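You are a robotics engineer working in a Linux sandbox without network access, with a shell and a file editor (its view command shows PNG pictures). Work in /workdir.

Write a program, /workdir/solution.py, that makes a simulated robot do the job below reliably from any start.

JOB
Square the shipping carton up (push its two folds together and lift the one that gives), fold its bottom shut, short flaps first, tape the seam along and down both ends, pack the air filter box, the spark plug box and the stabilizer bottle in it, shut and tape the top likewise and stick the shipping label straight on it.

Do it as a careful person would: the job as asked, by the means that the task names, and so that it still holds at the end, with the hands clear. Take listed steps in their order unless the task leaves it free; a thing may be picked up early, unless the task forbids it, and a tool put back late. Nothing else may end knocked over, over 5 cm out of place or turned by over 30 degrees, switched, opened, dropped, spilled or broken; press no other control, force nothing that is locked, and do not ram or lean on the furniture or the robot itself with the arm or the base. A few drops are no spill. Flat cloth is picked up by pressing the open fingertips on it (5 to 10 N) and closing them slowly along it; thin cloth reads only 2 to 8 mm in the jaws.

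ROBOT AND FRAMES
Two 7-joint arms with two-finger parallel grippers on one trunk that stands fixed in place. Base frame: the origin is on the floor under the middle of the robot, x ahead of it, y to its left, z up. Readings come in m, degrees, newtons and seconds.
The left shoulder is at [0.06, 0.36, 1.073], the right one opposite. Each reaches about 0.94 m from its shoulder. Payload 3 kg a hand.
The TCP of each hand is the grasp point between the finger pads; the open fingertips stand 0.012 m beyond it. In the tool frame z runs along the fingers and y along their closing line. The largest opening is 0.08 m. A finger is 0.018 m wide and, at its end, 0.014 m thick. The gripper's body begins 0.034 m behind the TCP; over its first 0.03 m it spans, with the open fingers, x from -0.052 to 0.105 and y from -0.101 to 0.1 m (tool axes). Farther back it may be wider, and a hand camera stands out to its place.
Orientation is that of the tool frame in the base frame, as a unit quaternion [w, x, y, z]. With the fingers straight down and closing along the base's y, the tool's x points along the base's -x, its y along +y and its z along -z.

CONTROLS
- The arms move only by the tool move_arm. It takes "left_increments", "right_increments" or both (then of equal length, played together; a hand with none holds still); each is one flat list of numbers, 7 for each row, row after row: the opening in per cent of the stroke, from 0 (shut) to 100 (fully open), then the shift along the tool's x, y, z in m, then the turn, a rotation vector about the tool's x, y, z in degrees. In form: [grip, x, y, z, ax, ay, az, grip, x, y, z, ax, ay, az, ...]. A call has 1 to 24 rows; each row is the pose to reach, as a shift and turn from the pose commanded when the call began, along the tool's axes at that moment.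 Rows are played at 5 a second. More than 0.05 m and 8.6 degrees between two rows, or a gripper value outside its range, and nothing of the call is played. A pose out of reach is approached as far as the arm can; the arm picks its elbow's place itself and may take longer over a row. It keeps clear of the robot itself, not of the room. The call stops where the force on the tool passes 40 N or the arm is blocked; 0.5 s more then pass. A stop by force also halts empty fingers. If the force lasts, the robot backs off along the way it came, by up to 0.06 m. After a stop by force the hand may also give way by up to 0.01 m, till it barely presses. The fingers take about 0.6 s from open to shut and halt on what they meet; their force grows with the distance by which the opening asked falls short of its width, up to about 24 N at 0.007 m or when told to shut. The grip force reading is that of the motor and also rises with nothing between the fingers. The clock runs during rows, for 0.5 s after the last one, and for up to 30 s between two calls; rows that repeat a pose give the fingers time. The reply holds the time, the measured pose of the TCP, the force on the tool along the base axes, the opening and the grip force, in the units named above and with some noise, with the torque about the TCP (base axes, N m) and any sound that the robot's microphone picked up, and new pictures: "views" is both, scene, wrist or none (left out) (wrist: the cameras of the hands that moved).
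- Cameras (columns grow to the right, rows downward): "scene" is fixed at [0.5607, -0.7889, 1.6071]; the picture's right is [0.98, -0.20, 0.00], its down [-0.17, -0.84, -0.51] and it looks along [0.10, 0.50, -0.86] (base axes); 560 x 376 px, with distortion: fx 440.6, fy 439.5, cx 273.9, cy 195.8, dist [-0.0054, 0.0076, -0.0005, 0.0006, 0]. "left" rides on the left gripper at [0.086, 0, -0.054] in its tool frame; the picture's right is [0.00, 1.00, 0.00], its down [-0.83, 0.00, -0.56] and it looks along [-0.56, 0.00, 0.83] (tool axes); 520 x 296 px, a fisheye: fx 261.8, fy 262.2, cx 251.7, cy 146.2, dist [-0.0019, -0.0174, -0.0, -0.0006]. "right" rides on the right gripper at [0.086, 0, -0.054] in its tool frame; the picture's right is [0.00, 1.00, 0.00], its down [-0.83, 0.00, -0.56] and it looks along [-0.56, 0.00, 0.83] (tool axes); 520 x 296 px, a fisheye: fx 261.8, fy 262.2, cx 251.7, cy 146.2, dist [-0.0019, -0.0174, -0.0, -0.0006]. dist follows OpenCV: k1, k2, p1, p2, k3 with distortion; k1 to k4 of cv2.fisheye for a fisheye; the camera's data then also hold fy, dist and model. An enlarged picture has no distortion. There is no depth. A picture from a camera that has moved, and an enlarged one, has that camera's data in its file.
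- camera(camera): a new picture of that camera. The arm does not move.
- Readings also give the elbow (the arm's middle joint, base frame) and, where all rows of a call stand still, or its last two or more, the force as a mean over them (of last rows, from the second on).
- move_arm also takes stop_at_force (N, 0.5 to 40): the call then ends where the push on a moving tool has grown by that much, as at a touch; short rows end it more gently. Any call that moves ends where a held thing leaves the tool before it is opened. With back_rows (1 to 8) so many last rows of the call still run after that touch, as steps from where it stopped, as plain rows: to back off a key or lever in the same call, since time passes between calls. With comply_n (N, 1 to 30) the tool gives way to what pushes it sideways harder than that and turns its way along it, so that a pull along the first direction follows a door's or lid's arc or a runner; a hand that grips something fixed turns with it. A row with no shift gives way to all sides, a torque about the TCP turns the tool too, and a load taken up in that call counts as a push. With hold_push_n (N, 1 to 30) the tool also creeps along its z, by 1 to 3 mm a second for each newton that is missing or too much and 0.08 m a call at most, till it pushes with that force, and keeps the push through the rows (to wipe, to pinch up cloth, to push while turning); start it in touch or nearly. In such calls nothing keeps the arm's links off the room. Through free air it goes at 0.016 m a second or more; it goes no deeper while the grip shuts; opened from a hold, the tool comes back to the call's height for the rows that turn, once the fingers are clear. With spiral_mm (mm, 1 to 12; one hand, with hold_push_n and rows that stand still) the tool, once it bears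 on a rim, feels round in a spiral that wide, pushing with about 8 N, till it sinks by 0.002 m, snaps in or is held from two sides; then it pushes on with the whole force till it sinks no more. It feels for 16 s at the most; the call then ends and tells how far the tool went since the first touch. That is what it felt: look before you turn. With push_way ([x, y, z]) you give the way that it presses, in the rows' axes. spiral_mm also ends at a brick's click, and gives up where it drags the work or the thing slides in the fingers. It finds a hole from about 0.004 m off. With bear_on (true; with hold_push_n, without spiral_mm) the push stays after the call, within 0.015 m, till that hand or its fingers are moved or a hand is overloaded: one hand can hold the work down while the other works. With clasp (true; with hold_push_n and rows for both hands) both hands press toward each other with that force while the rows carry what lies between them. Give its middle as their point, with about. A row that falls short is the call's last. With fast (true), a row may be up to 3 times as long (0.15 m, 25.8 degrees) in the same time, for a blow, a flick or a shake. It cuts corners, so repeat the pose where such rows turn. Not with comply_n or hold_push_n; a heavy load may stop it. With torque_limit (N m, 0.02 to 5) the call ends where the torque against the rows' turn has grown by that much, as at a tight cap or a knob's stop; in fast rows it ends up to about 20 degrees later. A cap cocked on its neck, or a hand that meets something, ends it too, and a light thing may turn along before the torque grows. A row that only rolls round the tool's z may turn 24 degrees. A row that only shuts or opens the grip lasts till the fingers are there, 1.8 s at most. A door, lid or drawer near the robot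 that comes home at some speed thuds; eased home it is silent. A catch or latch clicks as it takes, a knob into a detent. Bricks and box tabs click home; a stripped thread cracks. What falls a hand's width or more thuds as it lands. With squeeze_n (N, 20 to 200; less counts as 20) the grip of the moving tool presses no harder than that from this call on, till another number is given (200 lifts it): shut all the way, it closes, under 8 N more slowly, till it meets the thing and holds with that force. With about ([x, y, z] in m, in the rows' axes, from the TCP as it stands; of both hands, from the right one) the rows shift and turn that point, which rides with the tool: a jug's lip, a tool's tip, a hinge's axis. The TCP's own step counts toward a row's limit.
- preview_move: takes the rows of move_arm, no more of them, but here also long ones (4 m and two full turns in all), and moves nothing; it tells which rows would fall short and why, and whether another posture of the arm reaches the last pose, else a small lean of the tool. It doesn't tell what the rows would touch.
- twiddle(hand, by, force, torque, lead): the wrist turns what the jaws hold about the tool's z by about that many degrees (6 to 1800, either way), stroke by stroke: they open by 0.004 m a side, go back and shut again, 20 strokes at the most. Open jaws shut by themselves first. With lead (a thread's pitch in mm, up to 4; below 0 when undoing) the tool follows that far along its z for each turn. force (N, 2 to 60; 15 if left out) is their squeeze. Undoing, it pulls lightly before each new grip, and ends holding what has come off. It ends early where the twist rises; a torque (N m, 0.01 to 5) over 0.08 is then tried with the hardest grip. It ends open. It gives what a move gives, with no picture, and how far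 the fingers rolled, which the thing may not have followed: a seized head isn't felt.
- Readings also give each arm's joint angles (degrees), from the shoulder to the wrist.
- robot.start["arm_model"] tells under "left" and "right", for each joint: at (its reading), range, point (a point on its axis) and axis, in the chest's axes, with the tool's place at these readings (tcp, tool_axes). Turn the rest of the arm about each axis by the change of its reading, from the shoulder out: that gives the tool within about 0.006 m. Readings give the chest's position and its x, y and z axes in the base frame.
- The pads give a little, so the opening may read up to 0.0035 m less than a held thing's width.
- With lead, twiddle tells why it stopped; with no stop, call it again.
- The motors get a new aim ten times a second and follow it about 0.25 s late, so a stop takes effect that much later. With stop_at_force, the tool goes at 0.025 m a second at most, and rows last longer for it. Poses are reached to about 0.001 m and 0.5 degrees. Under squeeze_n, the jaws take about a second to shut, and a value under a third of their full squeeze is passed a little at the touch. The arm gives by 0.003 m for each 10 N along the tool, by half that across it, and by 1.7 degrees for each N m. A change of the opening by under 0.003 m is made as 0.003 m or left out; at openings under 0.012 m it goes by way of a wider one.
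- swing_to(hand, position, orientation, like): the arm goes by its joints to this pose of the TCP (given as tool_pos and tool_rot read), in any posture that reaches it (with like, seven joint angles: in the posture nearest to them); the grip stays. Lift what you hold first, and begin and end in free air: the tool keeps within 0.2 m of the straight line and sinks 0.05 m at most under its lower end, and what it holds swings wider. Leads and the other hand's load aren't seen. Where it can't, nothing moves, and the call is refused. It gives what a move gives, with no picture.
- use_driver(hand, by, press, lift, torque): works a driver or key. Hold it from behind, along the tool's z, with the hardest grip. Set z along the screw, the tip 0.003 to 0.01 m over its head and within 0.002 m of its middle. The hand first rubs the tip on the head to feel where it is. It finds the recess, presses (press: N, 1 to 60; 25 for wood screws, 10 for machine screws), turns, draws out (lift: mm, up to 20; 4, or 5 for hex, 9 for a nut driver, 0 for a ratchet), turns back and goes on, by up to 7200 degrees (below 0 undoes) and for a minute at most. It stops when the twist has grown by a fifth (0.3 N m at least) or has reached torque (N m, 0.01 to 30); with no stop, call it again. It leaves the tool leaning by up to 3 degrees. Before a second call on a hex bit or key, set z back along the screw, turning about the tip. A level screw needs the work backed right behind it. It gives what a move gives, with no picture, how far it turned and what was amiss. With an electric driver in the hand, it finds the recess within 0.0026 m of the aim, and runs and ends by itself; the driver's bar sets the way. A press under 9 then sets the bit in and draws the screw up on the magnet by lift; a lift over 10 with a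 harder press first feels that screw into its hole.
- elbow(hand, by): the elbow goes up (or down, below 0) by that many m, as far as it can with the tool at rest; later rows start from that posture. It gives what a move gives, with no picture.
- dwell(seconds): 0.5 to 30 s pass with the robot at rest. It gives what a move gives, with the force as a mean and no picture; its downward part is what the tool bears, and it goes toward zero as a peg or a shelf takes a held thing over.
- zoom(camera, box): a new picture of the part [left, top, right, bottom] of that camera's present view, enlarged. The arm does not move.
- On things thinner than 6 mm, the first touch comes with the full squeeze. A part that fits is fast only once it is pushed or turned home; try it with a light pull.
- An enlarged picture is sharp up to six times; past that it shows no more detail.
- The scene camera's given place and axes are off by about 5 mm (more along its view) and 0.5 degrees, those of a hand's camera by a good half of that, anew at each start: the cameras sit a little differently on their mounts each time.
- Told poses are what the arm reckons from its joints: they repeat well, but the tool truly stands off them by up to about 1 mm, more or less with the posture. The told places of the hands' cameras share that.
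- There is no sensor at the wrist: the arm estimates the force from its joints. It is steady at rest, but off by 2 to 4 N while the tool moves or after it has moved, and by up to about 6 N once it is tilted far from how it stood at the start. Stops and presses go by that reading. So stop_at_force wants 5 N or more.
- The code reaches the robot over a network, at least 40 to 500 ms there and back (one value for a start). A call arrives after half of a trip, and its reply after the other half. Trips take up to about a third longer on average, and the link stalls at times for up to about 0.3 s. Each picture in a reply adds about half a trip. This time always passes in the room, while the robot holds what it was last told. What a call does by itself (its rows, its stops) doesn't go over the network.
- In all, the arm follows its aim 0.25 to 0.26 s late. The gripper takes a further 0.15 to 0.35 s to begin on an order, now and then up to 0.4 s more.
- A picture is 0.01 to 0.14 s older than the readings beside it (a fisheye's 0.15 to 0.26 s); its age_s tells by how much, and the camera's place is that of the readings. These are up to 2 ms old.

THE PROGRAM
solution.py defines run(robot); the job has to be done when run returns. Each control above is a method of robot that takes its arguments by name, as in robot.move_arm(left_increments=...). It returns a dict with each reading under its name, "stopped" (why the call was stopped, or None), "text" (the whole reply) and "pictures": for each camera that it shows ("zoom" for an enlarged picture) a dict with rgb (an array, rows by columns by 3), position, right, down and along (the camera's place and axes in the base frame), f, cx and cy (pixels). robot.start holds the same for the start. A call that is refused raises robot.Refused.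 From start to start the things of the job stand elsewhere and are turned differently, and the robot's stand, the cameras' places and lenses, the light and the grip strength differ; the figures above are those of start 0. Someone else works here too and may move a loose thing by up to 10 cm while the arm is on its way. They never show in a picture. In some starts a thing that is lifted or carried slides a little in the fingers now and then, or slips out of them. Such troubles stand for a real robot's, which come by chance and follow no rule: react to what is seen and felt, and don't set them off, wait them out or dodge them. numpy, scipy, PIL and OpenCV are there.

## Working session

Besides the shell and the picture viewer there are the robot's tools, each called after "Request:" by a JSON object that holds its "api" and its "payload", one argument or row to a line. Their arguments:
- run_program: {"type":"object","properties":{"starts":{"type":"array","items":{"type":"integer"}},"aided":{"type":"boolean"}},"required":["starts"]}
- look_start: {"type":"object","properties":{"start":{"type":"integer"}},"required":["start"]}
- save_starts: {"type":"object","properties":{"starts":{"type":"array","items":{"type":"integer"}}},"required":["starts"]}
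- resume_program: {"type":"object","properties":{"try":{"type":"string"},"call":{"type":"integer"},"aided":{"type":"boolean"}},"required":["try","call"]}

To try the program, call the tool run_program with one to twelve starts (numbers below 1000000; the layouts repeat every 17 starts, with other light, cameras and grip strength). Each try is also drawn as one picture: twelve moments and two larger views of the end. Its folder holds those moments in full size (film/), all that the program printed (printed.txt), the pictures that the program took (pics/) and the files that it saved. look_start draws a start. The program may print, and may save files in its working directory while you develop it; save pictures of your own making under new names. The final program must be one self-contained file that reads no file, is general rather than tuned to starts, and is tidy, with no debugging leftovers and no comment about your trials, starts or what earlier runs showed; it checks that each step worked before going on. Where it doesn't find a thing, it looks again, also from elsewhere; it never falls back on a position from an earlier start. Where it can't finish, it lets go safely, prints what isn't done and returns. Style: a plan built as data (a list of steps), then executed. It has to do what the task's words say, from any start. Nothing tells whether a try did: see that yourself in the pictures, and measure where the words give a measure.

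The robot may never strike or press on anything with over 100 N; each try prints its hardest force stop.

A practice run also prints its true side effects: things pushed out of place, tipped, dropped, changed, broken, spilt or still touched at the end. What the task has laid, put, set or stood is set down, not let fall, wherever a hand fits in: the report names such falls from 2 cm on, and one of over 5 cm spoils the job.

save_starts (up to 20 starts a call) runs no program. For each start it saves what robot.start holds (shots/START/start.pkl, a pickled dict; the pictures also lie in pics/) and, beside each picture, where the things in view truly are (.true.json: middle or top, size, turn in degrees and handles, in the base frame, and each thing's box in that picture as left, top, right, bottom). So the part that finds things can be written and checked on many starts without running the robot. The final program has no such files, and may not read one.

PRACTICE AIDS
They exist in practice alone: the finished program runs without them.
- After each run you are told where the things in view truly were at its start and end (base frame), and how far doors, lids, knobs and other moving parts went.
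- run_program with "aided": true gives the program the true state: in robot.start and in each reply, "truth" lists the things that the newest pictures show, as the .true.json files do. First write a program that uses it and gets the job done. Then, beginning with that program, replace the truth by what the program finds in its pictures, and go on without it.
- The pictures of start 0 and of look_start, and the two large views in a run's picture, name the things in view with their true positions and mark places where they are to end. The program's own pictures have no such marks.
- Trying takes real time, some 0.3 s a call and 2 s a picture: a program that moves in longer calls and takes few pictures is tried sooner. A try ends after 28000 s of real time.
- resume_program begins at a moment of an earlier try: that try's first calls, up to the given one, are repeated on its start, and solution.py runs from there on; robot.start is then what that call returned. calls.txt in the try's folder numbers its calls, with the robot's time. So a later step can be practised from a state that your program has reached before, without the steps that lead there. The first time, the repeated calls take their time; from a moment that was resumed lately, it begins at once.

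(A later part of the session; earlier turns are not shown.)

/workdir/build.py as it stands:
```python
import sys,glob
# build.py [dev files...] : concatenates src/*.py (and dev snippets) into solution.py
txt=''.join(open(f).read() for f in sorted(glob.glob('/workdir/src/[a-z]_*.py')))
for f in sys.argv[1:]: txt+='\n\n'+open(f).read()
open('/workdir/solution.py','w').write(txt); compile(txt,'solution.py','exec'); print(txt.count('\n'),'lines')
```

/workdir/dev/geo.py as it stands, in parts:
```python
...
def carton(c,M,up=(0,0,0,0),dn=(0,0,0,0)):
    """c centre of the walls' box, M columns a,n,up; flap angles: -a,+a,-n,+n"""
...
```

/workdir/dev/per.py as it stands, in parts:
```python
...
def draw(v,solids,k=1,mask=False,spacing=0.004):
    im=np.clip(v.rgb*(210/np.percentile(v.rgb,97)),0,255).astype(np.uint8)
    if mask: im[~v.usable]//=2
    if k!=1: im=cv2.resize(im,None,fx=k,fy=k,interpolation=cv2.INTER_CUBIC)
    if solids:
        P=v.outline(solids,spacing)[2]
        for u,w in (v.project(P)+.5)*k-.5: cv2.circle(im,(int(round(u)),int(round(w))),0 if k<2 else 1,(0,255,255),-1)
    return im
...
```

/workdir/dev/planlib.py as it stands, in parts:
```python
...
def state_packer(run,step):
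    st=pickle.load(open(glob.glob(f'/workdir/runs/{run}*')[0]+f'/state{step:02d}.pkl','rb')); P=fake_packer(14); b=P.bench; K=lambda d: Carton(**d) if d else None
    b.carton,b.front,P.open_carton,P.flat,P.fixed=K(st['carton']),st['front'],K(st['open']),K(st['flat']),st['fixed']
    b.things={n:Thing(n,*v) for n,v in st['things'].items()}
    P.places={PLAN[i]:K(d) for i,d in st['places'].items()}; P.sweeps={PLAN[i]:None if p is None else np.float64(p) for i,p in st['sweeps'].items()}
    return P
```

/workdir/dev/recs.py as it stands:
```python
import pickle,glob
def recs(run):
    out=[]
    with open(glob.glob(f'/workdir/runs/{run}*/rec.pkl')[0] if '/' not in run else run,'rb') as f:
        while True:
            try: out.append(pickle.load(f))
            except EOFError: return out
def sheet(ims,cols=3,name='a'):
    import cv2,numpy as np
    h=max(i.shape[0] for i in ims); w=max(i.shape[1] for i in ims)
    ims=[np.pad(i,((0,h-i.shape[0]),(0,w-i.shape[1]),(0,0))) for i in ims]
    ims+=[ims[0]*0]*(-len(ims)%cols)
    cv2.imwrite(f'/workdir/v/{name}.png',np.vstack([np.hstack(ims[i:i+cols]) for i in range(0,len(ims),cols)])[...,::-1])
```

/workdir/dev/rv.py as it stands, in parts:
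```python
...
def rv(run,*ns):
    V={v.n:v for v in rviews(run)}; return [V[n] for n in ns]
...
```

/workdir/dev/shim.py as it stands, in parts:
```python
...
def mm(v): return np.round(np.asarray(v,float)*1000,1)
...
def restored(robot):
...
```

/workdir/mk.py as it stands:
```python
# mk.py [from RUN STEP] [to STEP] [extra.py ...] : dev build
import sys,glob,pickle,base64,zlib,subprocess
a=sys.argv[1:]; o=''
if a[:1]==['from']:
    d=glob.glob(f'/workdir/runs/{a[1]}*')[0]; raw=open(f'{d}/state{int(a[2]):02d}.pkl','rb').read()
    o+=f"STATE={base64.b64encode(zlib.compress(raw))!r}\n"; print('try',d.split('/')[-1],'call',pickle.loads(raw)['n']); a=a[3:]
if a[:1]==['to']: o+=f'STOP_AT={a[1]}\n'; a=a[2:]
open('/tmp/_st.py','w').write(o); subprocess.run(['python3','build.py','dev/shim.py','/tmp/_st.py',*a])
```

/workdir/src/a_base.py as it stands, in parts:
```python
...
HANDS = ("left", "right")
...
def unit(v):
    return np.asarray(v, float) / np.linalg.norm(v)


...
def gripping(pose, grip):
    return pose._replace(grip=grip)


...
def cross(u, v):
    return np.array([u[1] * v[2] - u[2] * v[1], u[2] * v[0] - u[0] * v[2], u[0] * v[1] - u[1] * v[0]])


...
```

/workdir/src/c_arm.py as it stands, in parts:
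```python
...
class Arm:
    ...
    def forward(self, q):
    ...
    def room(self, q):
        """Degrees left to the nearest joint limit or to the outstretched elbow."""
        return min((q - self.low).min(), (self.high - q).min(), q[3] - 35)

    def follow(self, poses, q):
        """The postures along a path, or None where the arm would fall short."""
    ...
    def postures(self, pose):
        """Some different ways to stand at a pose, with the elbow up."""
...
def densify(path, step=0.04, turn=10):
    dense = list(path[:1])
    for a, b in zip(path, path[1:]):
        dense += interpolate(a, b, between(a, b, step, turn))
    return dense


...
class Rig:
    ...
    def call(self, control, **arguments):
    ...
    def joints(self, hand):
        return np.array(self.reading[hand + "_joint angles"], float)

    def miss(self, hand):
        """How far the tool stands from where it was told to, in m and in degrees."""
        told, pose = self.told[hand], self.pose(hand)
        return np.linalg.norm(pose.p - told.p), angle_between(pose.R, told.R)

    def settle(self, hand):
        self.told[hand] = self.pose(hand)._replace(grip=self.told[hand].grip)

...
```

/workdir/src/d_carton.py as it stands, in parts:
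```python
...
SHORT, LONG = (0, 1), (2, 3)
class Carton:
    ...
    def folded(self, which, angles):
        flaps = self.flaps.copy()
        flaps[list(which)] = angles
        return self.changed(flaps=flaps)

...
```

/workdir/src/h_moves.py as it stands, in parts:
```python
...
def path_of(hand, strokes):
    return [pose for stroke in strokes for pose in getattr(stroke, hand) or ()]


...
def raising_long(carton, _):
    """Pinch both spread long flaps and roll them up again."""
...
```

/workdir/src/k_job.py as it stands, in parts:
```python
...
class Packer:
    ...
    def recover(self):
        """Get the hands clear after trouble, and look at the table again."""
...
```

View /workdir/runs/075_start10/film/11_750s.png

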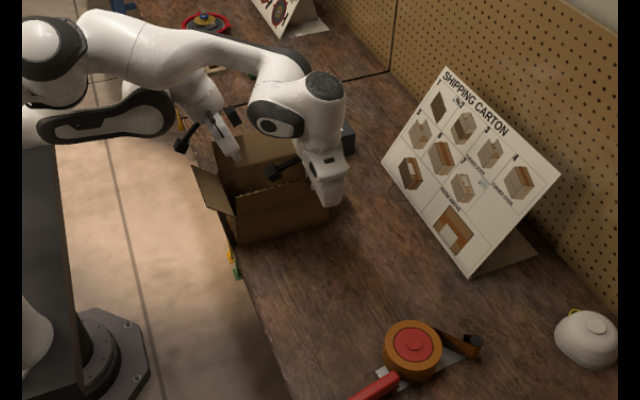

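```bash
cd /workdir; grep -n "== 17" -A3 runs/075_start4/log.txt | cut -c1-220; grep -n "swing" runs/075_start4/log.txt; n=$(grep "== 17" runs/075_start4/log.txt | sed 's/\[\([0-9]*\).*/\1/'); sed -n "$((n+1)),$((n+8))p" runs/075_start4/trace.txt; cat runs/075_start10/pics/*.json | head -c 600; ls runs/075_start10/pics | tail -3
```

```text
90:[308 884s] == 17 raise the long top flaps  cpu61
91-[320 918s]    look [0.69] 0.69 1 c[ 0.6564 -0.2329  0.7922] a[1. 0. 0.] yaw0.1 u[0. 0. 1.] skew90 fl[-46. -47. -19. -19.] ERR[-0.6 -0.9  0.2] max1.3 tyaw0.0 tilt90 bbf=90 btf=-18 bw=90 fbf=90 ftf=-19 lbf=90 ltf=-46 lw
92-[320 918s] == 18 turn the carton to fold the short top flaps  cpu63
93-[333 950s]    look [0.7] 0.7 1 c[ 0.6594 -0.2634  0.7922] a[-0. -1.  0.] yaw-90.2 u[0. 0. 1.] skew90 fl[-47. -46. -20. -19.] ERR[ 0.1 -1.4  0.2] max2.0 tyaw-90.0 tilt90 bbf=90 btf=-19 bw=90 ftf=-19 lbf=90 ltf=-46 lw=9
309 889.5 move | l [0.4202 0.4204 1.0807] F[1 1 1] g79.8/0 | r [ 0.7234 -0.3888  0.9129] F[ 0 -3  1] g38.7/0
310 894.3 move | l [ 0.5715 -0.0786  0.9111] F[ 1  0 -3] g39.8/0 | r [ 0.723  -0.3889  0.9134] F[ 0 -2  0] g38.7/0
311 896.1 move | l [ 0.5877 -0.1104  0.8832] F[ 2  2 -3] g39.8/0 | r [ 0.7227 -0.3548  0.8828] F[ 2 -3  2] g38.7/0
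312 899.0 move | l [ 0.5877 -0.1103  0.8834] F[ 2  1 -2] g3.5/26 | r [ 0.7227 -0.3547  0.8835] F[ 2 -2  5] g3.5/26
313 904.3 move | l [ 0.5876 -0.1533  0.904 ] F[ 2  2 -1] g3.5/26 | r [ 0.7231 -0.3118  0.9047] F[-2  0  0] g3.5/26
314 906.1 move | l [ 0.5877 -0.1414  0.9023] F[ 3  1 -2] g3.5/26 | r [ 0.7229 -0.3241  0.9029] F[0 0 0] g3.5/26
315 908.5 move | l [ 0.5877 -0.1413  0.902 ] F[ 3  0 -1] g40.5/0 | r [ 0.7229 -0.324   0.9029] F[-1  0  1] g40.5/0
316 910.4 move | l [ 0.5705 -0.1307  0.9485] F[ 0 -1 -1] g40.5/0 | r [ 0.7225 -0.336   0.952 ] F[ 0  1 -1] g40.5/0
{"position": [0.4402, 0.1265, 1.1502], "right": [0.0001, 1.0, -0.0002], "down": [0.8267, 0.0, 0.5625], "along": [0.5625, -0.0003, -0.8267], "f": 261.8, "cx": 251.7, "cy": 146.2, "fy": 262.2, "dist": [-0.0019, -0.0174, -0.0, -0.0006], "model": "fisheye", "age_s": 0.169}{"position": [0.3916, -0.3775, 1.1222], "right": [-0.0006, 1.0, -0.0005], "down": [0.8269, 0.0009, 0.5623], "along": [0.5623, -0.0001, -0.8269], "f": 261.8, "cx": 251.7, "cy": 146.2, "fy": 262.2, "dist": [-0.0019, -0.0174, -0.0, -0.0006], "model": "fisheye", "age_s": 0.224}{"position": [0.3992, -1.11, 1.7139], "right": [0.9275, -326_right.png
336_right.json
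336_right.png
```

```bash
cd /workdir; cat dev/planlib.py; cat dev/off.py | head -40; cat dev/plantest.py
```

```text
exec(open('/workdir/dev/per.py').read())
L=pickle.load(open('/workdir/dev/layouts.pkl','rb'))
def fake_packer(n):
    P=Packer(Fake(14)); b=P.bench; b.front=L[n]['front']; b.things={k:Thing(k,*v) for k,v in L[n].items() if k in KINDS}; b.carton=lying(*L[n]['flat'],2)
    P.log=[]; P.flat=b.carton; P.get_ready=lambda s:None
    def take(hand,name,grasp,lift=0): t=b.things.pop(name); P.held[hand]=t,grasp; P.log.append(f'{hand[0]}:{name[:3]}({t.c[0]*100:.0f},{t.c[1]*100:.0f}){"P"*bool(grasp.packs)}')
    def put(hand,pose,*a): P.rig.told[hand]=pose; n=P.held[hand][0].name; P.drop_from_mind(hand); c=b.things[n].c; P.log[-1]+=f'>({c[0]*100:.0f},{c[1]*100:.0f})'
    P.take,P.put=take,put; b.seek=b.review=lambda *a:None; b.view=lambda *a:None
    return P
def state_packer(run,step):
    st=pickle.load(open(glob.glob(f'/workdir/runs/{run}*')[0]+f'/state{step:02d}.pkl','rb')); P=fake_packer(14); b=P.bench; K=lambda d: Carton(**d) if d else None
    b.carton,b.front,P.open_carton,P.flat,P.fixed=K(st['carton']),st['front'],K(st['open']),K(st['flat']),st['fixed']
    b.things={n:Thing(n,*v) for n,v in st['things'].items()}
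    P.places={PLAN[i]:K(d) for i,d in st['places'].items()}; P.sweeps={PLAN[i]:None if p is None else np.float64(p) for i,p in st['sweeps'].items()}
    return P
import glob,pickle,time
exec(''.join(open(f).read() for f in sorted(glob.glob('/workdir/src/[a-z]_*.py'))))
np.set_printoptions(precision=3, suppress=True, linewidth=170)
class Fake:
    class Refused(Exception): pass
    def __init__(s,n): s.start=pickle.load(open(f'/workdir/shots/{n}/start.pkl','rb'))
G=Rig(Fake(14))
def feas(h,poses,boxes=(),q=False):
    d=densify(poses); o=[(round(G.ease(h,d,q0,list(boxes))),tuple(int(v) for v in q0.round())) for q0 in G.arms[h].postures(poses[0])]
    b=max(o,default=(-9,None)); return b if q else b[0]
def clr(poses,boxes): return round(1000*min(clearance(placed(hand_shape(p.grip),p),boxes) for p in densify(poses)))
def low(poses): return round(min(placed(hand_shape(p.grip),p)[:,2].min() for p in densify(poses)),3)
exec(open('/workdir/dev/planlib.py').read())
for n in map(int,sys.argv[1:]):
    t0=time.time(); P=fake_packer(n); b=P.bench
    b.review=lambda v: [b.packed.__setitem__(k,b.things.pop(k)) for k in list(b.things) if k in GOODS and np.linalg.norm((b.things[k].c-b.carton.c)[:2])<.1 and b.carton.skew>80]
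    try:
        P.arrange(None); P.log.append('|')
        for s in PLAN[2:]:
            if s.action is Packer.pack: P.pack(s)
            elif s.strokes and s.action is Packer.handle or s.action is Packer.tape:
                if s.action is Packer.tape:
                    K=b.carton; g=compose(b.things[GUN].pose,GUN_GRASP); P.log.append(f"[tape({K.c[0]*100:.0f},{K.c[1]*100:.0f},{K.yaw:.0f}) ease{P.rig.best_ease('right',path_of('right',taping(K,K))):.0f} gun{P.rig.arms['right'].stretch(g.p,g.R[:,2]):.3f}/{P.rig.best_ease('right',[shifted(g,.07*Z),g]):.0f}]")
                P.bench.carton=P.outcome(s,P.bench.carton)
            if len(P.sweeps)>1: P.sweeps.pop(s,None)
    except Trouble as e: P.log.append('!!!'+str(e))
    print(n,f'{time.time()-t0:.0f}s',*P.log,flush=True)
```

```bash
cd /workdir; cat > /tmp/t.py <<'E'
exec(open('/workdir/dev/planlib.py').read())
P=state_packer('075_start10',17); K=P.bench.carton; st=raising_long(K,K); R=P.rig
for h in HANDS:
    path=path_of(h,st); arm=R.arms[h]
    print(h)
    for q in arm.postures(path[0]):
        f=arm.follow(densify(path[:10]),q)
        if f is None: print(' no',q.round()); continue
        p,Rr,pts,_=arm.forward(f[-1]); print(' ',f[-1].round(),round(min(arm.room(x) for x in f)),'elbow',pts[3],'wrist',pts[5],'j7',pts[6])
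# from the swung posture
arm=R.arms['left']; q=np.array([52,5,-19,126,116,50,4.]); p,Rr,_,_=arm.forward(q); print(p,Rr[:,2])
print(arm.low,arm.high)
E
python3 /tmp/t.py
```

```text
left
  [ 77.  42. -37.  99.  19.  32.  37.] 28 elbow [0.166 0.117 1.264] wrist [ 0.453 -0.072  1.073] j7 [ 0.555 -0.128  0.999]
  [ 75.  41. -35.  99.  15.  32.  39.] 14 elbow [0.172 0.123 1.267] wrist [ 0.454 -0.07   1.074] j7 [ 0.555 -0.128  0.999]
  [ 65.  37. -23.  99.   1.  31.  47.] 16 elbow [0.196 0.145 1.278] wrist [ 0.463 -0.06   1.076] j7 [ 0.555 -0.128  0.999]
  [ 89.  51. -52.  97.  39.  37.  25.] 47 elbow [0.131 0.085 1.234] wrist [ 0.444 -0.088  1.07 ] j7 [ 0.555 -0.128  0.999]
right
  [ 29.  35. -27.  99.  22.  51.  -7.] 56 elbow [ 0.288 -0.277  1.291] wrist [ 0.638 -0.285  1.112] j7 [ 0.725 -0.292  1.005]
  [12. 32. -7. 99.  8. 49.  1.] 57 elbow [ 0.293 -0.321  1.299] wrist [ 0.637 -0.297  1.111] j7 [ 0.725 -0.292  1.005]
  [-4. 32. 11. 99. -5. 49.  9.] 55 elbow [ 0.297 -0.361  1.298] wrist [ 0.638 -0.309  1.111] j7 [ 0.725 -0.292  1.005]
  [-16.  34.  25.  99. -15.  50.  15.] 48 elbow [ 0.3   -0.393  1.293] wrist [ 0.64  -0.319  1.111] j7 [ 0.725 -0.292  1.005]
  [-31.  41.  43.  98. -31.  54.  24.] 34 elbow [ 0.305 -0.441  1.274] wrist [ 0.645 -0.331  1.11 ] j7 [ 0.725 -0.292  1.005]
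  [ 53.  51. -60.  96.  51.  64. -23.] 48 elbow [ 0.28  -0.185  1.239] wrist [ 0.644 -0.262  1.113] j7 [ 0.725 -0.292  1.005]
  [ 43.  41. -44.  97.  36.  56. -15.] 55 elbow [ 0.284 -0.23   1.272] wrist [ 0.64  -0.273  1.112] j7 [ 0.725 -0.292  1.005]
[ 0.541 -0.063  1.094] [ 0.219 -0.958 -0.184]
[-164.  -99. -164.    6. -164.  -33. -209.] [164.  99. 164. 174. 164. 179. 119.]
```

```bash
cd /workdir; cat > solution.py <<'E'
def run(robot):
    print([l for l in robot.start['text'].splitlines() if 'joint' in l or 'elbow' in l or 'tool_' in l])
E
```

```text
(no output)
```

Request:
{"api": "resume_program", "payload": {
  "try": "075_start10",
  "call": 297
}}

```text
start 10: the program ran to its end; ended at 737 s after 0 calls; force stops 0; side effects: pk carton back top is still touched; pk carton front top is still touched; picture: runs/078_start10/film.png
truly, at the start (base frame, m): shipping carton middle [0.71, -0.28, 0.742], turned -90.0 degrees; air filter box middle [0.805, 0.106, 0.756], turned 30.0 degrees; shipping carton inside top [0.665, -0.28, 0.818], turned -90.0 degrees; spark plug box middle [0.739, -0.017, 0.753], turned -20.0 degrees; stabilizer bottle middle [0.67, 0.096, 0.779], turned -91.0 degrees; shipping label middle [0.85, -0.025, 0.815], turned -90.0 degrees; shipping carton back bottom flap middle [0.621, -0.43, 0.751], turned to 0.0 degrees (shut 90.0, open 0.0); shipping carton right bottom flap middle [0.625, -0.465, 0.744], turned to -0.0 degrees (shut 90.0, open 0.0); shipping carton front bottom flap middle [0.621, -0.28, 0.742], turned to 0.0 degrees (shut 90.0, open 0.0); shipping carton left bottom flap middle [0.625, -0.245, 0.748], turned to 0.0 degrees (shut 90.0, open 0.0); shipping carton back wall middle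 [0.71, -0.43, 0.751], turned to 178.0 degrees (shut 90.0, open 0.0); shipping carton right wall middle [0.71, -0.465, 0.744], turned to 2.0 degrees (shut 90.0, open 0.0); shipping carton left wall middle [0.71, -0.245, 0.748], turned to 2.0 degrees (shut 90.0, open 0.0)
truly, at the end (base frame, m): shipping carton middle [0.658, -0.133, 0.792], turned 0.0 degrees; air filter box middle [0.619, -0.22, 0.763], turned -90.0 degrees; shipping carton inside top [0.658, -0.21, 0.748], turned 0.0 degrees; spark plug box middle [0.702, -0.221, 0.76], turned 89.0 degrees; stabilizer bottle middle [0.668, -0.216, 0.783], turned 178.0 degrees; shipping label middle [0.85, -0.025, 0.815], turned -90.0 degrees; shipping carton back top flap middle [0.658, -0.295, 0.88], turned to -11.6 degrees (shut 90.0, open 0.0); shipping carton front top flap middle [0.658, -0.126, 0.881], turned to -11.2 degrees (shut 90.0, open 0.0); shipping carton left top flap middle [0.519, -0.21, 0.866], turned to -45.7 degrees (shut 90.0, open 0.0); shipping carton right top flap middle [0.797, -0.21, 0.866], turned to -45.1 degrees (shut 90.0, open 0.0); shipping carton back wall middle [0.658, -0.287, 0.792], turned to 90.1 degrees (shut 90.0, open 0.0); shipping carton right wall middle [0.77, -0.211, 0.792], turned to 89.9 degrees (shut 90.0, open 0.0); shipping carton left wall middle [0.546, -0.21, 0.792], turned to 89.9 degrees (shut 90.0, open 0.0); shipping carton right bottom flap middle [0.732, -0.21, 0.746], turned to 89.9 degrees (shut 90.0, open 0.0); shipping carton back bottom flap middle [0.658, -0.249, 0.742], turned to 90.2 degrees (shut 90.0, open 0.0); shipping carton left bottom flap middle [0.585, -0.21, 0.746], turned to 89.9 degrees (shut 90.0, open 0.0)
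truly, parts that move: shipping carton back bottom flap turns from 90 (shut) to 0 (open) degrees: 0 at the start, -1.4 to 90.3 on the way, 90.2 at the end; shipping carton right bottom flap turns from 90 (shut) to 0 (open) degrees: -0 at the start, -0 to 143.3 on the way, 89.9 at the end; shipping carton front bottom flap turns from 90 (shut) to 0 (open) degrees: 0 at the start, -2.1 to 90.3 on the way, 90.2 at the end; shipping carton left bottom flap turns from 90 (shut) to 0 (open) degrees: 0 at the start, 0 to 140.9 on the way, 89.9 at the end; shipping carton back wall turns from 90 (shut) to 0 (open) degrees: 178 at the start, 45.1 to 178 on the way, 90.1 at the end; shipping carton right wall turns from 90 (shut) to 0 (open) degrees: 2 at the start, 2 to 134.9 on the way, 89.9 at the end; shipping carton left wall turns from 90 (shut) to 0 (open) degrees: 2 at the start, 2 to 134.9 on the way, 89.9 at the end; shipping carton back top flap turns from 90 (shut) to 0 (open) degrees: 0 at the start, -87.8 to 1.7 on the way, -11.6 at the end
['left_tool_pos: [0.5906, -0.1207, 0.9029]', 'left_tool_rot: [0.172, -0.015, 0.981, -0.091]', 'left_joint angles: [104.1, 96.2, -93.2, 99.4, 104.1, 73.3, 6.0]', 'left_elbow: [0.0629, 0.0351, 1.0439]', 'right_tool_pos: [0.7249, -0.2989, 0.9024]', 'right_tool_rot: [-0.001, 0.002, 0.995, 0.097]', 'right_joint angles: [-125.7, -58.7, 111.3, 95.3, 68.5, 74.8, -31.9]', 'right_elbow: [0.2888, -0.1731, 1.2111]', "left joints allow a turn about the tool's z of: [210.0, 0.0]", "right joints allow a turn about the tool's z of: [0.0, -190.0]"]
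```

```bash
cd /workdir; cat > /tmp/e.py <<'E'
def sw(g,h):
    a=g.arms[h]; _,_,p,_=a.forward(g.joints(h)); return f"{h[0]} q{g.joints(h).round()} el{p[3].round(2)} side{(p[3]-p[1])@unit(cross(Z,p[5]-p[1])):.3f} t{g.reading['clock']:.1f} miss{mm(g.miss(h)[0])}"
def run(robot):
    P,i=restored(robot); g=P.rig
    for h in HANDS: g.settle(h); g.told[h]=gripping(g.told[h],0)
    for h in HANDS:
        print(sw(g,h))
        try: r=g.call('elbow',hand=h,by=0.3); print(r['text'].splitlines()[-1][:200])
        except Trouble as t: print(t)
        print(sw(g,h))
    P.guesses=(P.bench.carton.folded(LONG,-20),)
    P.recover()
    for h in HANDS:
        print(sw(g,h))
        try: r=g.call('elbow',hand=h,by=0.3); print(r['text'].splitlines()[-1][:200])
        except Trouble as t: print(t)
        print(sw(g,h))
    for h in HANDS:
        x,y,z,w=map(float,Rotation.from_matrix(g.told[h].R).as_quat())
        q=min(g.arms[h].postures(g.told[h]),key=lambda q:abs(q[2])); print('like',q.round())
        try: r=g.call('swing_to',hand=h,position=g.told[h].p.tolist(),orientation=[w,x,y,z],like=q.tolist()); print(r['text'].splitlines()[-1][:200])
        except Trouble as t: print(t)
        print(sw(g,h))
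E
python3 mk.py from 075_start10 17 /tmp/e.py
```

```text
2201 lines
try 075_start10 call 292
```

Request:
{"api": "resume_program", "payload": {
  "try": "075_start10",
  "call": 297
}}

```text
start 10: the program ran to its end; ended at 767 s after 14 calls; force stops 0; side effects: none; picture: runs/079_start10/film.png
truly, at the start (base frame, m): shipping carton middle [0.71, -0.28, 0.742], turned -90.0 degrees; air filter box middle [0.805, 0.106, 0.756], turned 30.0 degrees; shipping carton inside top [0.665, -0.28, 0.818], turned -90.0 degrees; spark plug box middle [0.739, -0.017, 0.753], turned -20.0 degrees; stabilizer bottle middle [0.67, 0.096, 0.779], turned -91.0 degrees; shipping label middle [0.85, -0.025, 0.815], turned -90.0 degrees; shipping carton back bottom flap middle [0.621, -0.43, 0.751], turned to 0.0 degrees (shut 90.0, open 0.0); shipping carton right bottom flap middle [0.625, -0.465, 0.744], turned to -0.0 degrees (shut 90.0, open 0.0); shipping carton front bottom flap middle [0.621, -0.28, 0.742], turned to 0.0 degrees (shut 90.0, open 0.0); shipping carton left bottom flap middle [0.625, -0.245, 0.748], turned to 0.0 degrees (shut 90.0, open 0.0); shipping carton back wall middle [0.71, -0.43, 0.751], turned to 178.0 degrees (shut 90.0, open 0.0); shipping carton right wall middle [0.71, -0.465, 0.744], turned to 2.0 degrees (shut 90.0, open 0.0); shipping carton left wall middle [0.71, -0.245, 0.748], turned to 2.0 degrees (shut 90.0, open 0.0)
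truly, at the end (base frame, m): shipping carton middle [0.658, -0.132, 0.792], turned 1.0 degrees; air filter box middle [0.62, -0.219, 0.763], turned -89.0 degrees; spark plug box middle [0.703, -0.219, 0.76], turned 90.0 degrees; stabilizer bottle middle [0.668, -0.214, 0.783], turned 179.0 degrees; shipping label middle [0.85, -0.025, 0.815], turned -90.0 degrees; shipping carton front top flap middle [0.657, -0.115, 0.877], turned to -26.0 degrees (shut 90.0, open 0.0); shipping carton back top flap middle [0.66, -0.302, 0.877], turned to -25.8 degrees (shut 90.0, open 0.0); shipping carton left top flap middle [0.52, -0.211, 0.866], turned to -45.6 degrees (shut 90.0, open 0.0); shipping carton back wall middle [0.66, -0.285, 0.792], turned to 90.1 degrees (shut 90.0, open 0.0); shipping carton left wall middle [0.547, -0.21, 0.792], turned to 89.9 degrees (shut 90.0, open 0.0); shipping carton right top flap middle [0.798, -0.207, 0.866], turned to -45.1 degrees (shut 90.0, open 0.0); shipping carton left bottom flap middle [0.585, -0.21, 0.746], turned to 89.8 degrees (shut 90.0, open 0.0); shipping carton front bottom flap middle [0.658, -0.17, 0.742], turned to 90.1 degrees (shut 90.0, open 0.0); shipping carton right wall middle [0.771, -0.207, 0.792], turned to 89.9 degrees (shut 90.0, open 0.0)
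truly, parts that move: shipping carton back bottom flap turns from 90 (shut) to 0 (open) degrees: 0 at the start, 0 to 0 on the way, 0 at the end; shipping carton right bottom flap turns from 90 (shut) to 0 (open) degrees: -0 at the start, -0 to 89.9 on the way, 89.8 at the end; shipping carton front bottom flap turns from 90 (shut) to 0 (open) degrees: 0 at the start, 0 to 90.2 on the way, 90.1 at the end; shipping carton left bottom flap turns from 90 (shut) to 0 (open) degrees: 0 at the start, 0 to 89.9 on the way, 89.8 at the end; shipping carton back wall turns from 90 (shut) to 0 (open) degrees: 178 at the start, 90.1 to 178 on the way, 90.1 at the end; shipping carton right wall turns from 90 (shut) to 0 (open) degrees: 2 at the start, 2 to 89.9 on the way, 89.9 at the end; shipping carton left wall turns from 90 (shut) to 0 (open) degrees: 2 at the start, 2 to 89.9 on the way, 89.9 at the end; shipping carton back top flap turns from 90 (shut) to 0 (open) degrees: -11.6 at the start, -25.8 to -11.6 on the way, -25.8 at the end
l q[104.  96. -93.  99. 104.  73.   6.] el[0.06 0.03 1.04] side-0.209 t736.9 miss0.0
stops so far: 1
l q[104.  96. -93.  99. 104.  73.   6.] el[0.06 0.03 1.04] side-0.209 t737.8 miss0.1
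r q[-126.  -59.  111.   95.   69.   75.  -32.] el[ 0.29 -0.17  1.21] side0.160 t737.8 miss0.2
stops so far: 1
r q[-150.  -36.  149.   98.   36.   55.  -19.] el[ 0.29 -0.28  1.29] side0.063 t739.5 miss1.1
l q[ 110.   66. -105.  112.   73.   89.  -65.] el[0.04 0.07 1.22] side-0.230 t754.3 miss0.8
stops so far: 1
l q[119.  14. -87. 116.  23.  54. -39.] el[0.09 0.25 1.38] side-0.064 t757.7 miss0.9
r q[-134.   26.  128.  133.  -11.   58.  -59.] el[ 0.04 -0.47  1.38] side-0.112 t757.7 miss1.5
stops so far: 1
r q[-157.   18.  148.  134.    2.   57.  -69.] el[ 0.05 -0.41  1.4 ] side-0.054 t759.0 miss1.7
like [ 70.   1. -34. 118.   7.  51. -28.]
stops so far: 1
l q[ 74.   1. -39. 118.   7.  51. -29.] el[0.13 0.31 1.39] side-0.003 t761.4 miss0.4
like [ -9. -15.  -2. 133.  13.  58. -78.]
stops so far: 1
r q[ -8. -15.  -3. 134.  13.  58. -78.] el[ 0.06 -0.36  1.4 ] side-0.005 t766.6 miss0.6
```

```bash
cd /workdir
cat dev/rv.py; python3 dev/rv.py 075_start0 | tail -12; python3 dev/rv.py 075_start9 | tail -14
```

```text
exec(open('/workdir/dev/per.py').read())
def rviews(run):
    out=[]
    for r in recs(run):
        if r['tag']=='pic':
            p,R,g=r['told'][r['hand']]; o=Pose(*r['told'][OTHER[r['hand']]]); G.told[OTHER[r['hand']]]=o
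            v=View(r['pic'],Pose(p,R,grip_for(r['gap'])),r['mount'],G.other_hand(r['hand'])); v.hand=r['hand']; v.n=r['n']; v.T=tr(r['truth']); v.r=r
            v.K=Carton(**r['carton']) if r['carton'] else None; v.things={k:Thing(k,*x) for k,x in r['things'].items()}; out.append(v)
    return out
def rv(run,*ns):
    V={v.n:v for v in rviews(run)}; return [V[n] for n in ns]
if __name__=='__main__' and len(sys.argv)>1 and sys.argv[0].endswith('rv.py'):
    R=[r for r in recs(sys.argv[1]) if r['tag']=='pic']
    if len(sys.argv)==2: print([(r['n'],r['hand'][0]) for r in R])
    else:
        k=float(sys.argv[2]); ims=[cv2.resize(np.asarray(r['pic']['rgb'],np.uint8),None,fx=k,fy=k,interpolation=cv2.INTER_CUBIC) for r in R if str(r['n']) in sys.argv[3:]]
        sheet(ims,min(len(ims),max(1,int(1600/(520*k)))))
[(3, 'r'), (5, 'r'), (7, 'r'), (9, 'r'), (12, 'l'), (14, 'l'), (16, 'l'), (18, 'r'), (31, 'r'), (37, 'l'), (47, 'l'), (54, 'l'), (55, 'r'), (76, 'l'), (77, 'r'), (92, 'l'), (93, 'r'), (104, 'l'), (105, 'r'), (117, 'l'), (118, 'r'), (128, 'l'), (129, 'r'), (131, 'r'), (140, 'l'), (168, 'l'), (169, 'r'), (171, 'r'), (176, 'l'), (177, 'r'), (179, 'r'), (185, 'l'), (186, 'r'), (188, 'r'), (193, 'l'), (194, 'r')]
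[(3, 'r'), (5, 'r'), (7, 'r'), (9, 'r'), (12, 'l'), (14, 'l'), (16, 'l'), (19, 'r'), (28, 'l'), (29, 'r'), (32, 'r'), (42, 'r'), (44, 'r'), (54, 'r'), (61, 'l'), (62, 'r'), (83, 'l'), (84, 'r'), (98, 'l'), (99, 'r'), (110, 'l'), (111, 'r'), (123, 'l'), (124, 'r'), (134, 'l'), (135, 'r'), (137, 'r'), (147, 'r'), (155, 'l'), (183, 'l'), (184, 'r'), (186, 'r'), (195, 'l'), (234, 'l'), (235, 'r'), (238, 'l'), (239, 'r'), (241, 'r'), (255, 'l'), (256, 'r'), (258, 'r'), (263, 'l'), (264, 'r'), (266, 'r'), (271, 'l'), (272, 'r')]
```

```bash
cd /workdir; sed -n '120,265p' src/f_sight.py; cat dev/per.py
```

```text
        return usable

    def cast(self, rgb, hand_pose):
        """The colour that grey has in this picture, as the fingers' links show it."""
        link = slab((0, .01, .014, .024, -.012), (0, .01, .014, .024, -.028), 0.01) + half_gap(hand_pose.grip) * Y
        grey = np.median(rgb[self.patch(placed(link, hand_pose)) | self.patch(placed(link * [1, -1, 1], hand_pose))], 0)
        return np.clip((grey + 3) / (grey + 3).mean(), 0.65, 1.4)

    def lookup(self, image, pixels, *layer):
        u, v = np.moveaxis(np.clip(pixels + 0.5, 0, self.size - 1).astype(int), -1, 0)
        return image[(*layer, v, u)]

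    def sees(self, points, solids=()):
        return (self.lookup(self.usable, self.project(points))
                & ~hidden(points, self.stand()[0], [*solids, *self.blockers]))

    def map_edges(self):
        """For eight directions, how near each pixel lies to an edge that runs that way."""
        light = cv2.GaussianBlur(self.colours[..., 0], (0, 0), 3) + 10
        slopes = np.array([np.linalg.norm(cv2.filter2D(self.colours, -1, edge_filter(turn)), axis=-1) / light
                           for turn in np.arange(8) * 22.5])
        maps = telling(slopes, 0.02 + 2 * np.median(slopes)) * (slopes / (slopes.max(0) + 1e-6)) ** 2
        maps = np.array([cv2.GaussianBlur(cv2.dilate(m, np.ones((3, 3))), (0, 0), 1.5) for m in maps])
        maps[:, ~self.usable] = CHANCE
        return maps

    def outline(self, solids, spacing, only=None):
        """The solids' edges in sight: each point's solid, its place in that solid, in the room, and its direction."""
        eye, parts = self.stand()[0], []
        for i in range(len(solids)) if only is None else only:
            c, R, half, is_round = solids[i]
            rows = edge_samples(tuple(half), is_round, spacing)
            toward = (eye - c) @ R - rows[:, :3]
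            one, other = ((toward * rows[:, k:k + 3]).sum(1) > 0 for k in (6, 9))
            rows = rows[np.where(rows[:, 12], one != other, one | other)]
            parts.append(np.column_stack([np.full(len(rows), i), rows[:, :3], rows[:, :3] @ R.T + c, rows[:, 3:6] @ R.T]))
        rows = np.vstack(parts)
        rows = rows[self.sees(rows[:, 4:7], solids)]
        return rows[:, 0].astype(int), rows[:, 1:4], rows[:, 4:7], rows[:, 7:]

    def support(self, points, directions):
        """How much more than chance the picture shows edges at these points."""
        pixels = self.project(points)
        step = self.project(points + 0.002 * directions) - pixels
        layer = np.round(np.arctan2(step[..., 1], step[..., 0]) * 8 / np.pi).astype(int) % 8
        return self.lookup(self.edge_maps, pixels, layer) - CHANCE

    def nearest_edges(self, points, directions, spacing, reach):
        """The picture's edges within `reach` pixels: normals, distances along them from the origin, and weights."""
        pixels = self.project(points)
        along = self.project(points + spacing * directions) - pixels
        normals = along[:, ::-1] * [-1, 1] / (np.linalg.norm(along, axis=1, keepdims=True) + 1e-9)
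        offsets = np.arange(-10.5, 10.6, 0.5)
        grid = pixels[:, None] + offsets[:, None] * normals[:, None]
        profile = np.mean([cv2.remap(self.colours, np.float32(grid + k * along[:, None]), None, cv2.INTER_LINEAR,
                                     borderMode=cv2.BORDER_REPLICATE) for k in np.linspace(-0.9, 0.9, 7)], 0)
        slope = np.linalg.norm(profile[:, 4:] - profile[:, :-4], axis=-1) / 2 / (profile[..., :1].mean(1) + 10)
        before, peak, after, offsets = slope[:, :-2], slope[:, 1:-1], slope[:, 2:], offsets[3:-3]
        usual = 0.012 + 2.5 * np.percentile(peak, 40, axis=1, keepdims=True)
        merit = telling(peak, usual) * (peak >= before) * (peak > after) * (np.abs(offsets) <= reach)
        best = np.arange(len(points)), (merit * np.exp(-(offsets / reach) ** 2)).argmax(1)
        shift = 0.25 * (after - before)[best] / np.maximum((2 * peak - before - after)[best], 1e-6)
        return normals, (normals * pixels).sum(1) + offsets[best[1]] + np.clip(shift, -0.5, 0.5), merit[best]

    def painted(self, paint):
        """The pixels that have a colour."""
        if paint not in self.paints:
            rgb = cv2.GaussianBlur(self.rgb, (0, 0), 0.8) / np.median(self.colours[..., 0]) + 0.03
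            self.paints[paint] = paint(*np.moveaxis(rgb, -1, 0)) & self.usable
        return self.paints[paint]

    def spots(self, paint, z):
        """Where blobs of a colour lie, if they lie at the height z."""
        mask = cv2.morphologyEx(np.uint8(self.painted(paint)), cv2.MORPH_CLOSE, np.ones((5, 5)))
        _, _, stats, middles = cv2.connectedComponentsWithStats(mask)
        return list(self.on_level(middles[1:][stats[1:, cv2.CC_STAT_AREA] > 40], z))

    def stands_out(self, solids, paint):
        """How much more of a colour there is on the solids than just round them, and on how many pixels."""
        inside = np.any([self.patch(skin(solid), -1) for solid in solids], 0) & self.usable
        ring = np.any([self.patch(skin(solid), 6) & ~self.patch(skin(solid), 1) for solid in solids], 0) & ~inside
        mask = self.painted(paint)
        return mask[inside].sum() / (inside.sum() + 20) - mask[ring].sum() / ((ring & self.usable).sum() + 20), inside.sum()


def agreement(views, solids, spacing=0.006):
    """Which share of the solids' outline the pictures show, and on how many points that rests."""
    shown = [np.zeros(0)]
    for view in views:
        _, _, points, directions = view.outline(solids, spacing)
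        if len(points):
            shown.append(view.nearest_edges(points, directions, spacing, 1.5)[2])
    shown = np.concatenate(shown)
    return shown.sum() / max(len(shown), 1), len(shown)


def fit(views, model, guess, spread, spacing=0.006, reaches=(7, 5, 3, 2, 2), noise=2.0):
    """The parameters, within about `spread` of a guess, that lay the model's solids on the pictures' edges."""
    guess, spread = np.array(guess, float), np.array(spread, float)
    values = guess.copy()
    for reach in reaches:
        solids, marks = model(values), []
        for view in views:
            index, local, points, directions = view.outline(solids, spacing)
            if len(points):
                marks.append((view, index, local, *view.nearest_edges(points, directions, spacing, reach)))
        if not marks:
            break

        def misses(values):
            c, R = (np.array(part) for part in list(zip(*model(values)))[:2])
            return np.concatenate([(view.project(c[i] + np.einsum("nij,nj->ni", R[i], local)) * normals).sum(1) - wanted
                                   for view, i, local, normals, wanted, _ in marks])

        miss, merit = misses(values), np.concatenate([mark[-1] for mark in marks])
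        J = np.array([(misses(values + 0.002 * nudge) - miss) / 0.002 for nudge in np.diag(spread)]).T
        step = np.zeros(len(values))
        for _ in range(4):
            weights = merit / (1 + ((miss + J @ step) / (0.35 * reach)) ** 2) / noise ** 2
            step = -np.linalg.solve(J.T * weights @ J + np.eye(len(values)), J.T * weights @ miss + (values - guess) / spread)
        values = values + step * spread
    return values


def scan(views, solids, pivot, span, turns, count=4, pitch=0.007, spacing=0.012):
    """The likeliest shifts (within ±span) and turns about a pivot of solids that stand on the table."""
    steps = [np.arange(-(s // pitch), s // pitch + 1) * pitch for s in np.broadcast_to(span, 2)]
    places = np.array(list(itertools.product(*steps, turns)), np.float32)
    outlines = [(view, *view.outline(solids, spacing)[2:]) for view in views]
    total = sum(len(points) for _, points, _ in outlines)
    for wanted, keep in ((40, 0.04), (300, 1)):
        c, s = cos_sin(places[:, 2:])
        score = np.zeros(len(places))
        for view, points, directions in outlines:
            pick = np.random.default_rng(0).permutation(len(points))[:len(points) * wanted // max(total, 1) + 1]
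            for rows in np.array_split(np.arange(len(places)), len(places) // 3000 + 1):
                turned = [np.stack(np.broadcast_arrays(c[rows] * x - s[rows] * y, s[rows] * x + c[rows] * y, z), -1)
                          for x, y, z in ((points[pick] - pivot).T, directions[pick].T)]
                score[rows] += view.support(turned[0] + pivot + places[rows, None] * [1, 1, 0], turned[1]).sum(1)
        places = places[np.argsort(-score)[:max(200, int(keep * len(places)))]]
    radius = np.sqrt(np.mean([np.sum((skin(solid) - pivot)[:, :2] ** 2, 1) for solid in solids]))
    best = []
    while len(places) and len(best) < count:
        best.append(places[0].astype(float))
        places = places[np.linalg.norm((places - places[0]) * [1, 1, np.radians(radius)], axis=1) > 0.018]
    return best
import sys; sys.path.insert(0,'/workdir/dev')
exec(open('/workdir/dev/off.py').read())
from recs import recs,sheet
def tr(t):
    if not t: return {}
    return {x['name'].replace('shipping carton ',''):x for x in (t['things'] if isinstance(t,dict) else t)}
def survey_views(run):
    M={h:np.zeros(6) for h in HANDS}; V=[]; T={}
    for r in recs(run):
        if r['tag']=='pic':
            p,R,g=r['told'][r['hand']]; v=View(r['pic'],Pose(p,R,grip_for(r['gap'])),M[r['hand']]); v.hand=r['hand']; V.append(v); T.update(tr(r['truth']))
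    return V,M,T
def draw(v,solids,k=1,mask=False,spacing=0.004):
    im=np.clip(v.rgb*(210/np.percentile(v.rgb,97)),0,255).astype(np.uint8)
    if mask: im[~v.usable]//=2
    if k!=1: im=cv2.resize(im,None,fx=k,fy=k,interpolation=cv2.INTER_CUBIC)
    if solids:
        P=v.outline(solids,spacing)[2]
        for u,w in (v.project(P)+.5)*k-.5: cv2.circle(im,(int(round(u)),int(round(w))),0 if k<2 else 1,(0,255,255),-1)
    return im
def calibrated(run):
    V,M,T=survey_views(run); t=T['shipping carton']; K=lying(np.array(t['centre'])+0.075*heading(t['yaw']),t['yaw'],2)
    def model(q):
        M['left'][:]=q[3:9]; M['right'][:]=q[9:]; return K.moved(*q[:3]).solids()
    q=fit(V,model,[0]*15,[.02,.02,5]+([.003]*3+[.0055]*3)*2,reaches=(9,7,5,3,2,2),noise=4); model(q)
    return V,T,K.moved(*q[:3])
```

```bash
cd /workdir; cat > /tmp/t.py <<'E'
exec(open('/workdir/dev/rv.py').read().split("if __name__")[0])
ims=[]
for run,ns in (('075_start0',(131,169,171)),('075_start9',(241,256,258))):
    for v in rv(run,*ns):
        ims.append(draw(v,None)); t=v.T.get('red tape gun'); print(v.n,t and {k:t[k] for k in t if k not in ('name','box')})
sheet(ims,3)
E
python3 /tmp/t.py
```

```text
131 {'centre': [0.756, -0.693, 0.769], 'size': [0.307, 0.125, 0.058], 'yaw': 13.0, 'tilt': 0, 'foot_top_z': [0.74, 0.798], 'handles': [[0.669, -0.731, 0.769]]}
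169 None
171 {'centre': [0.796, -0.862, 0.767], 'size': [0.307, 0.125, 0.058], 'yaw': -2.0, 'tilt': 176, 'foot_top_z': [0.727, 0.808], 'handles': [[0.703, -0.841, 0.761]]}
241 {'centre': [0.86, -0.654, 0.769], 'size': [0.307, 0.125, 0.058], 'yaw': 2.0, 'tilt': 0, 'foot_top_z': [0.74, 0.798], 'handles': [[0.767, -0.675, 0.769]]}
256 None
258 {'centre': [0.839, -0.682, 0.786], 'size': [0.307, 0.125, 0.058], 'yaw': 16.0, 'tilt': 90, 'foot_top_z': [0.706, 0.865], 'handles': [[0.752, -0.708, 0.758]]}
```

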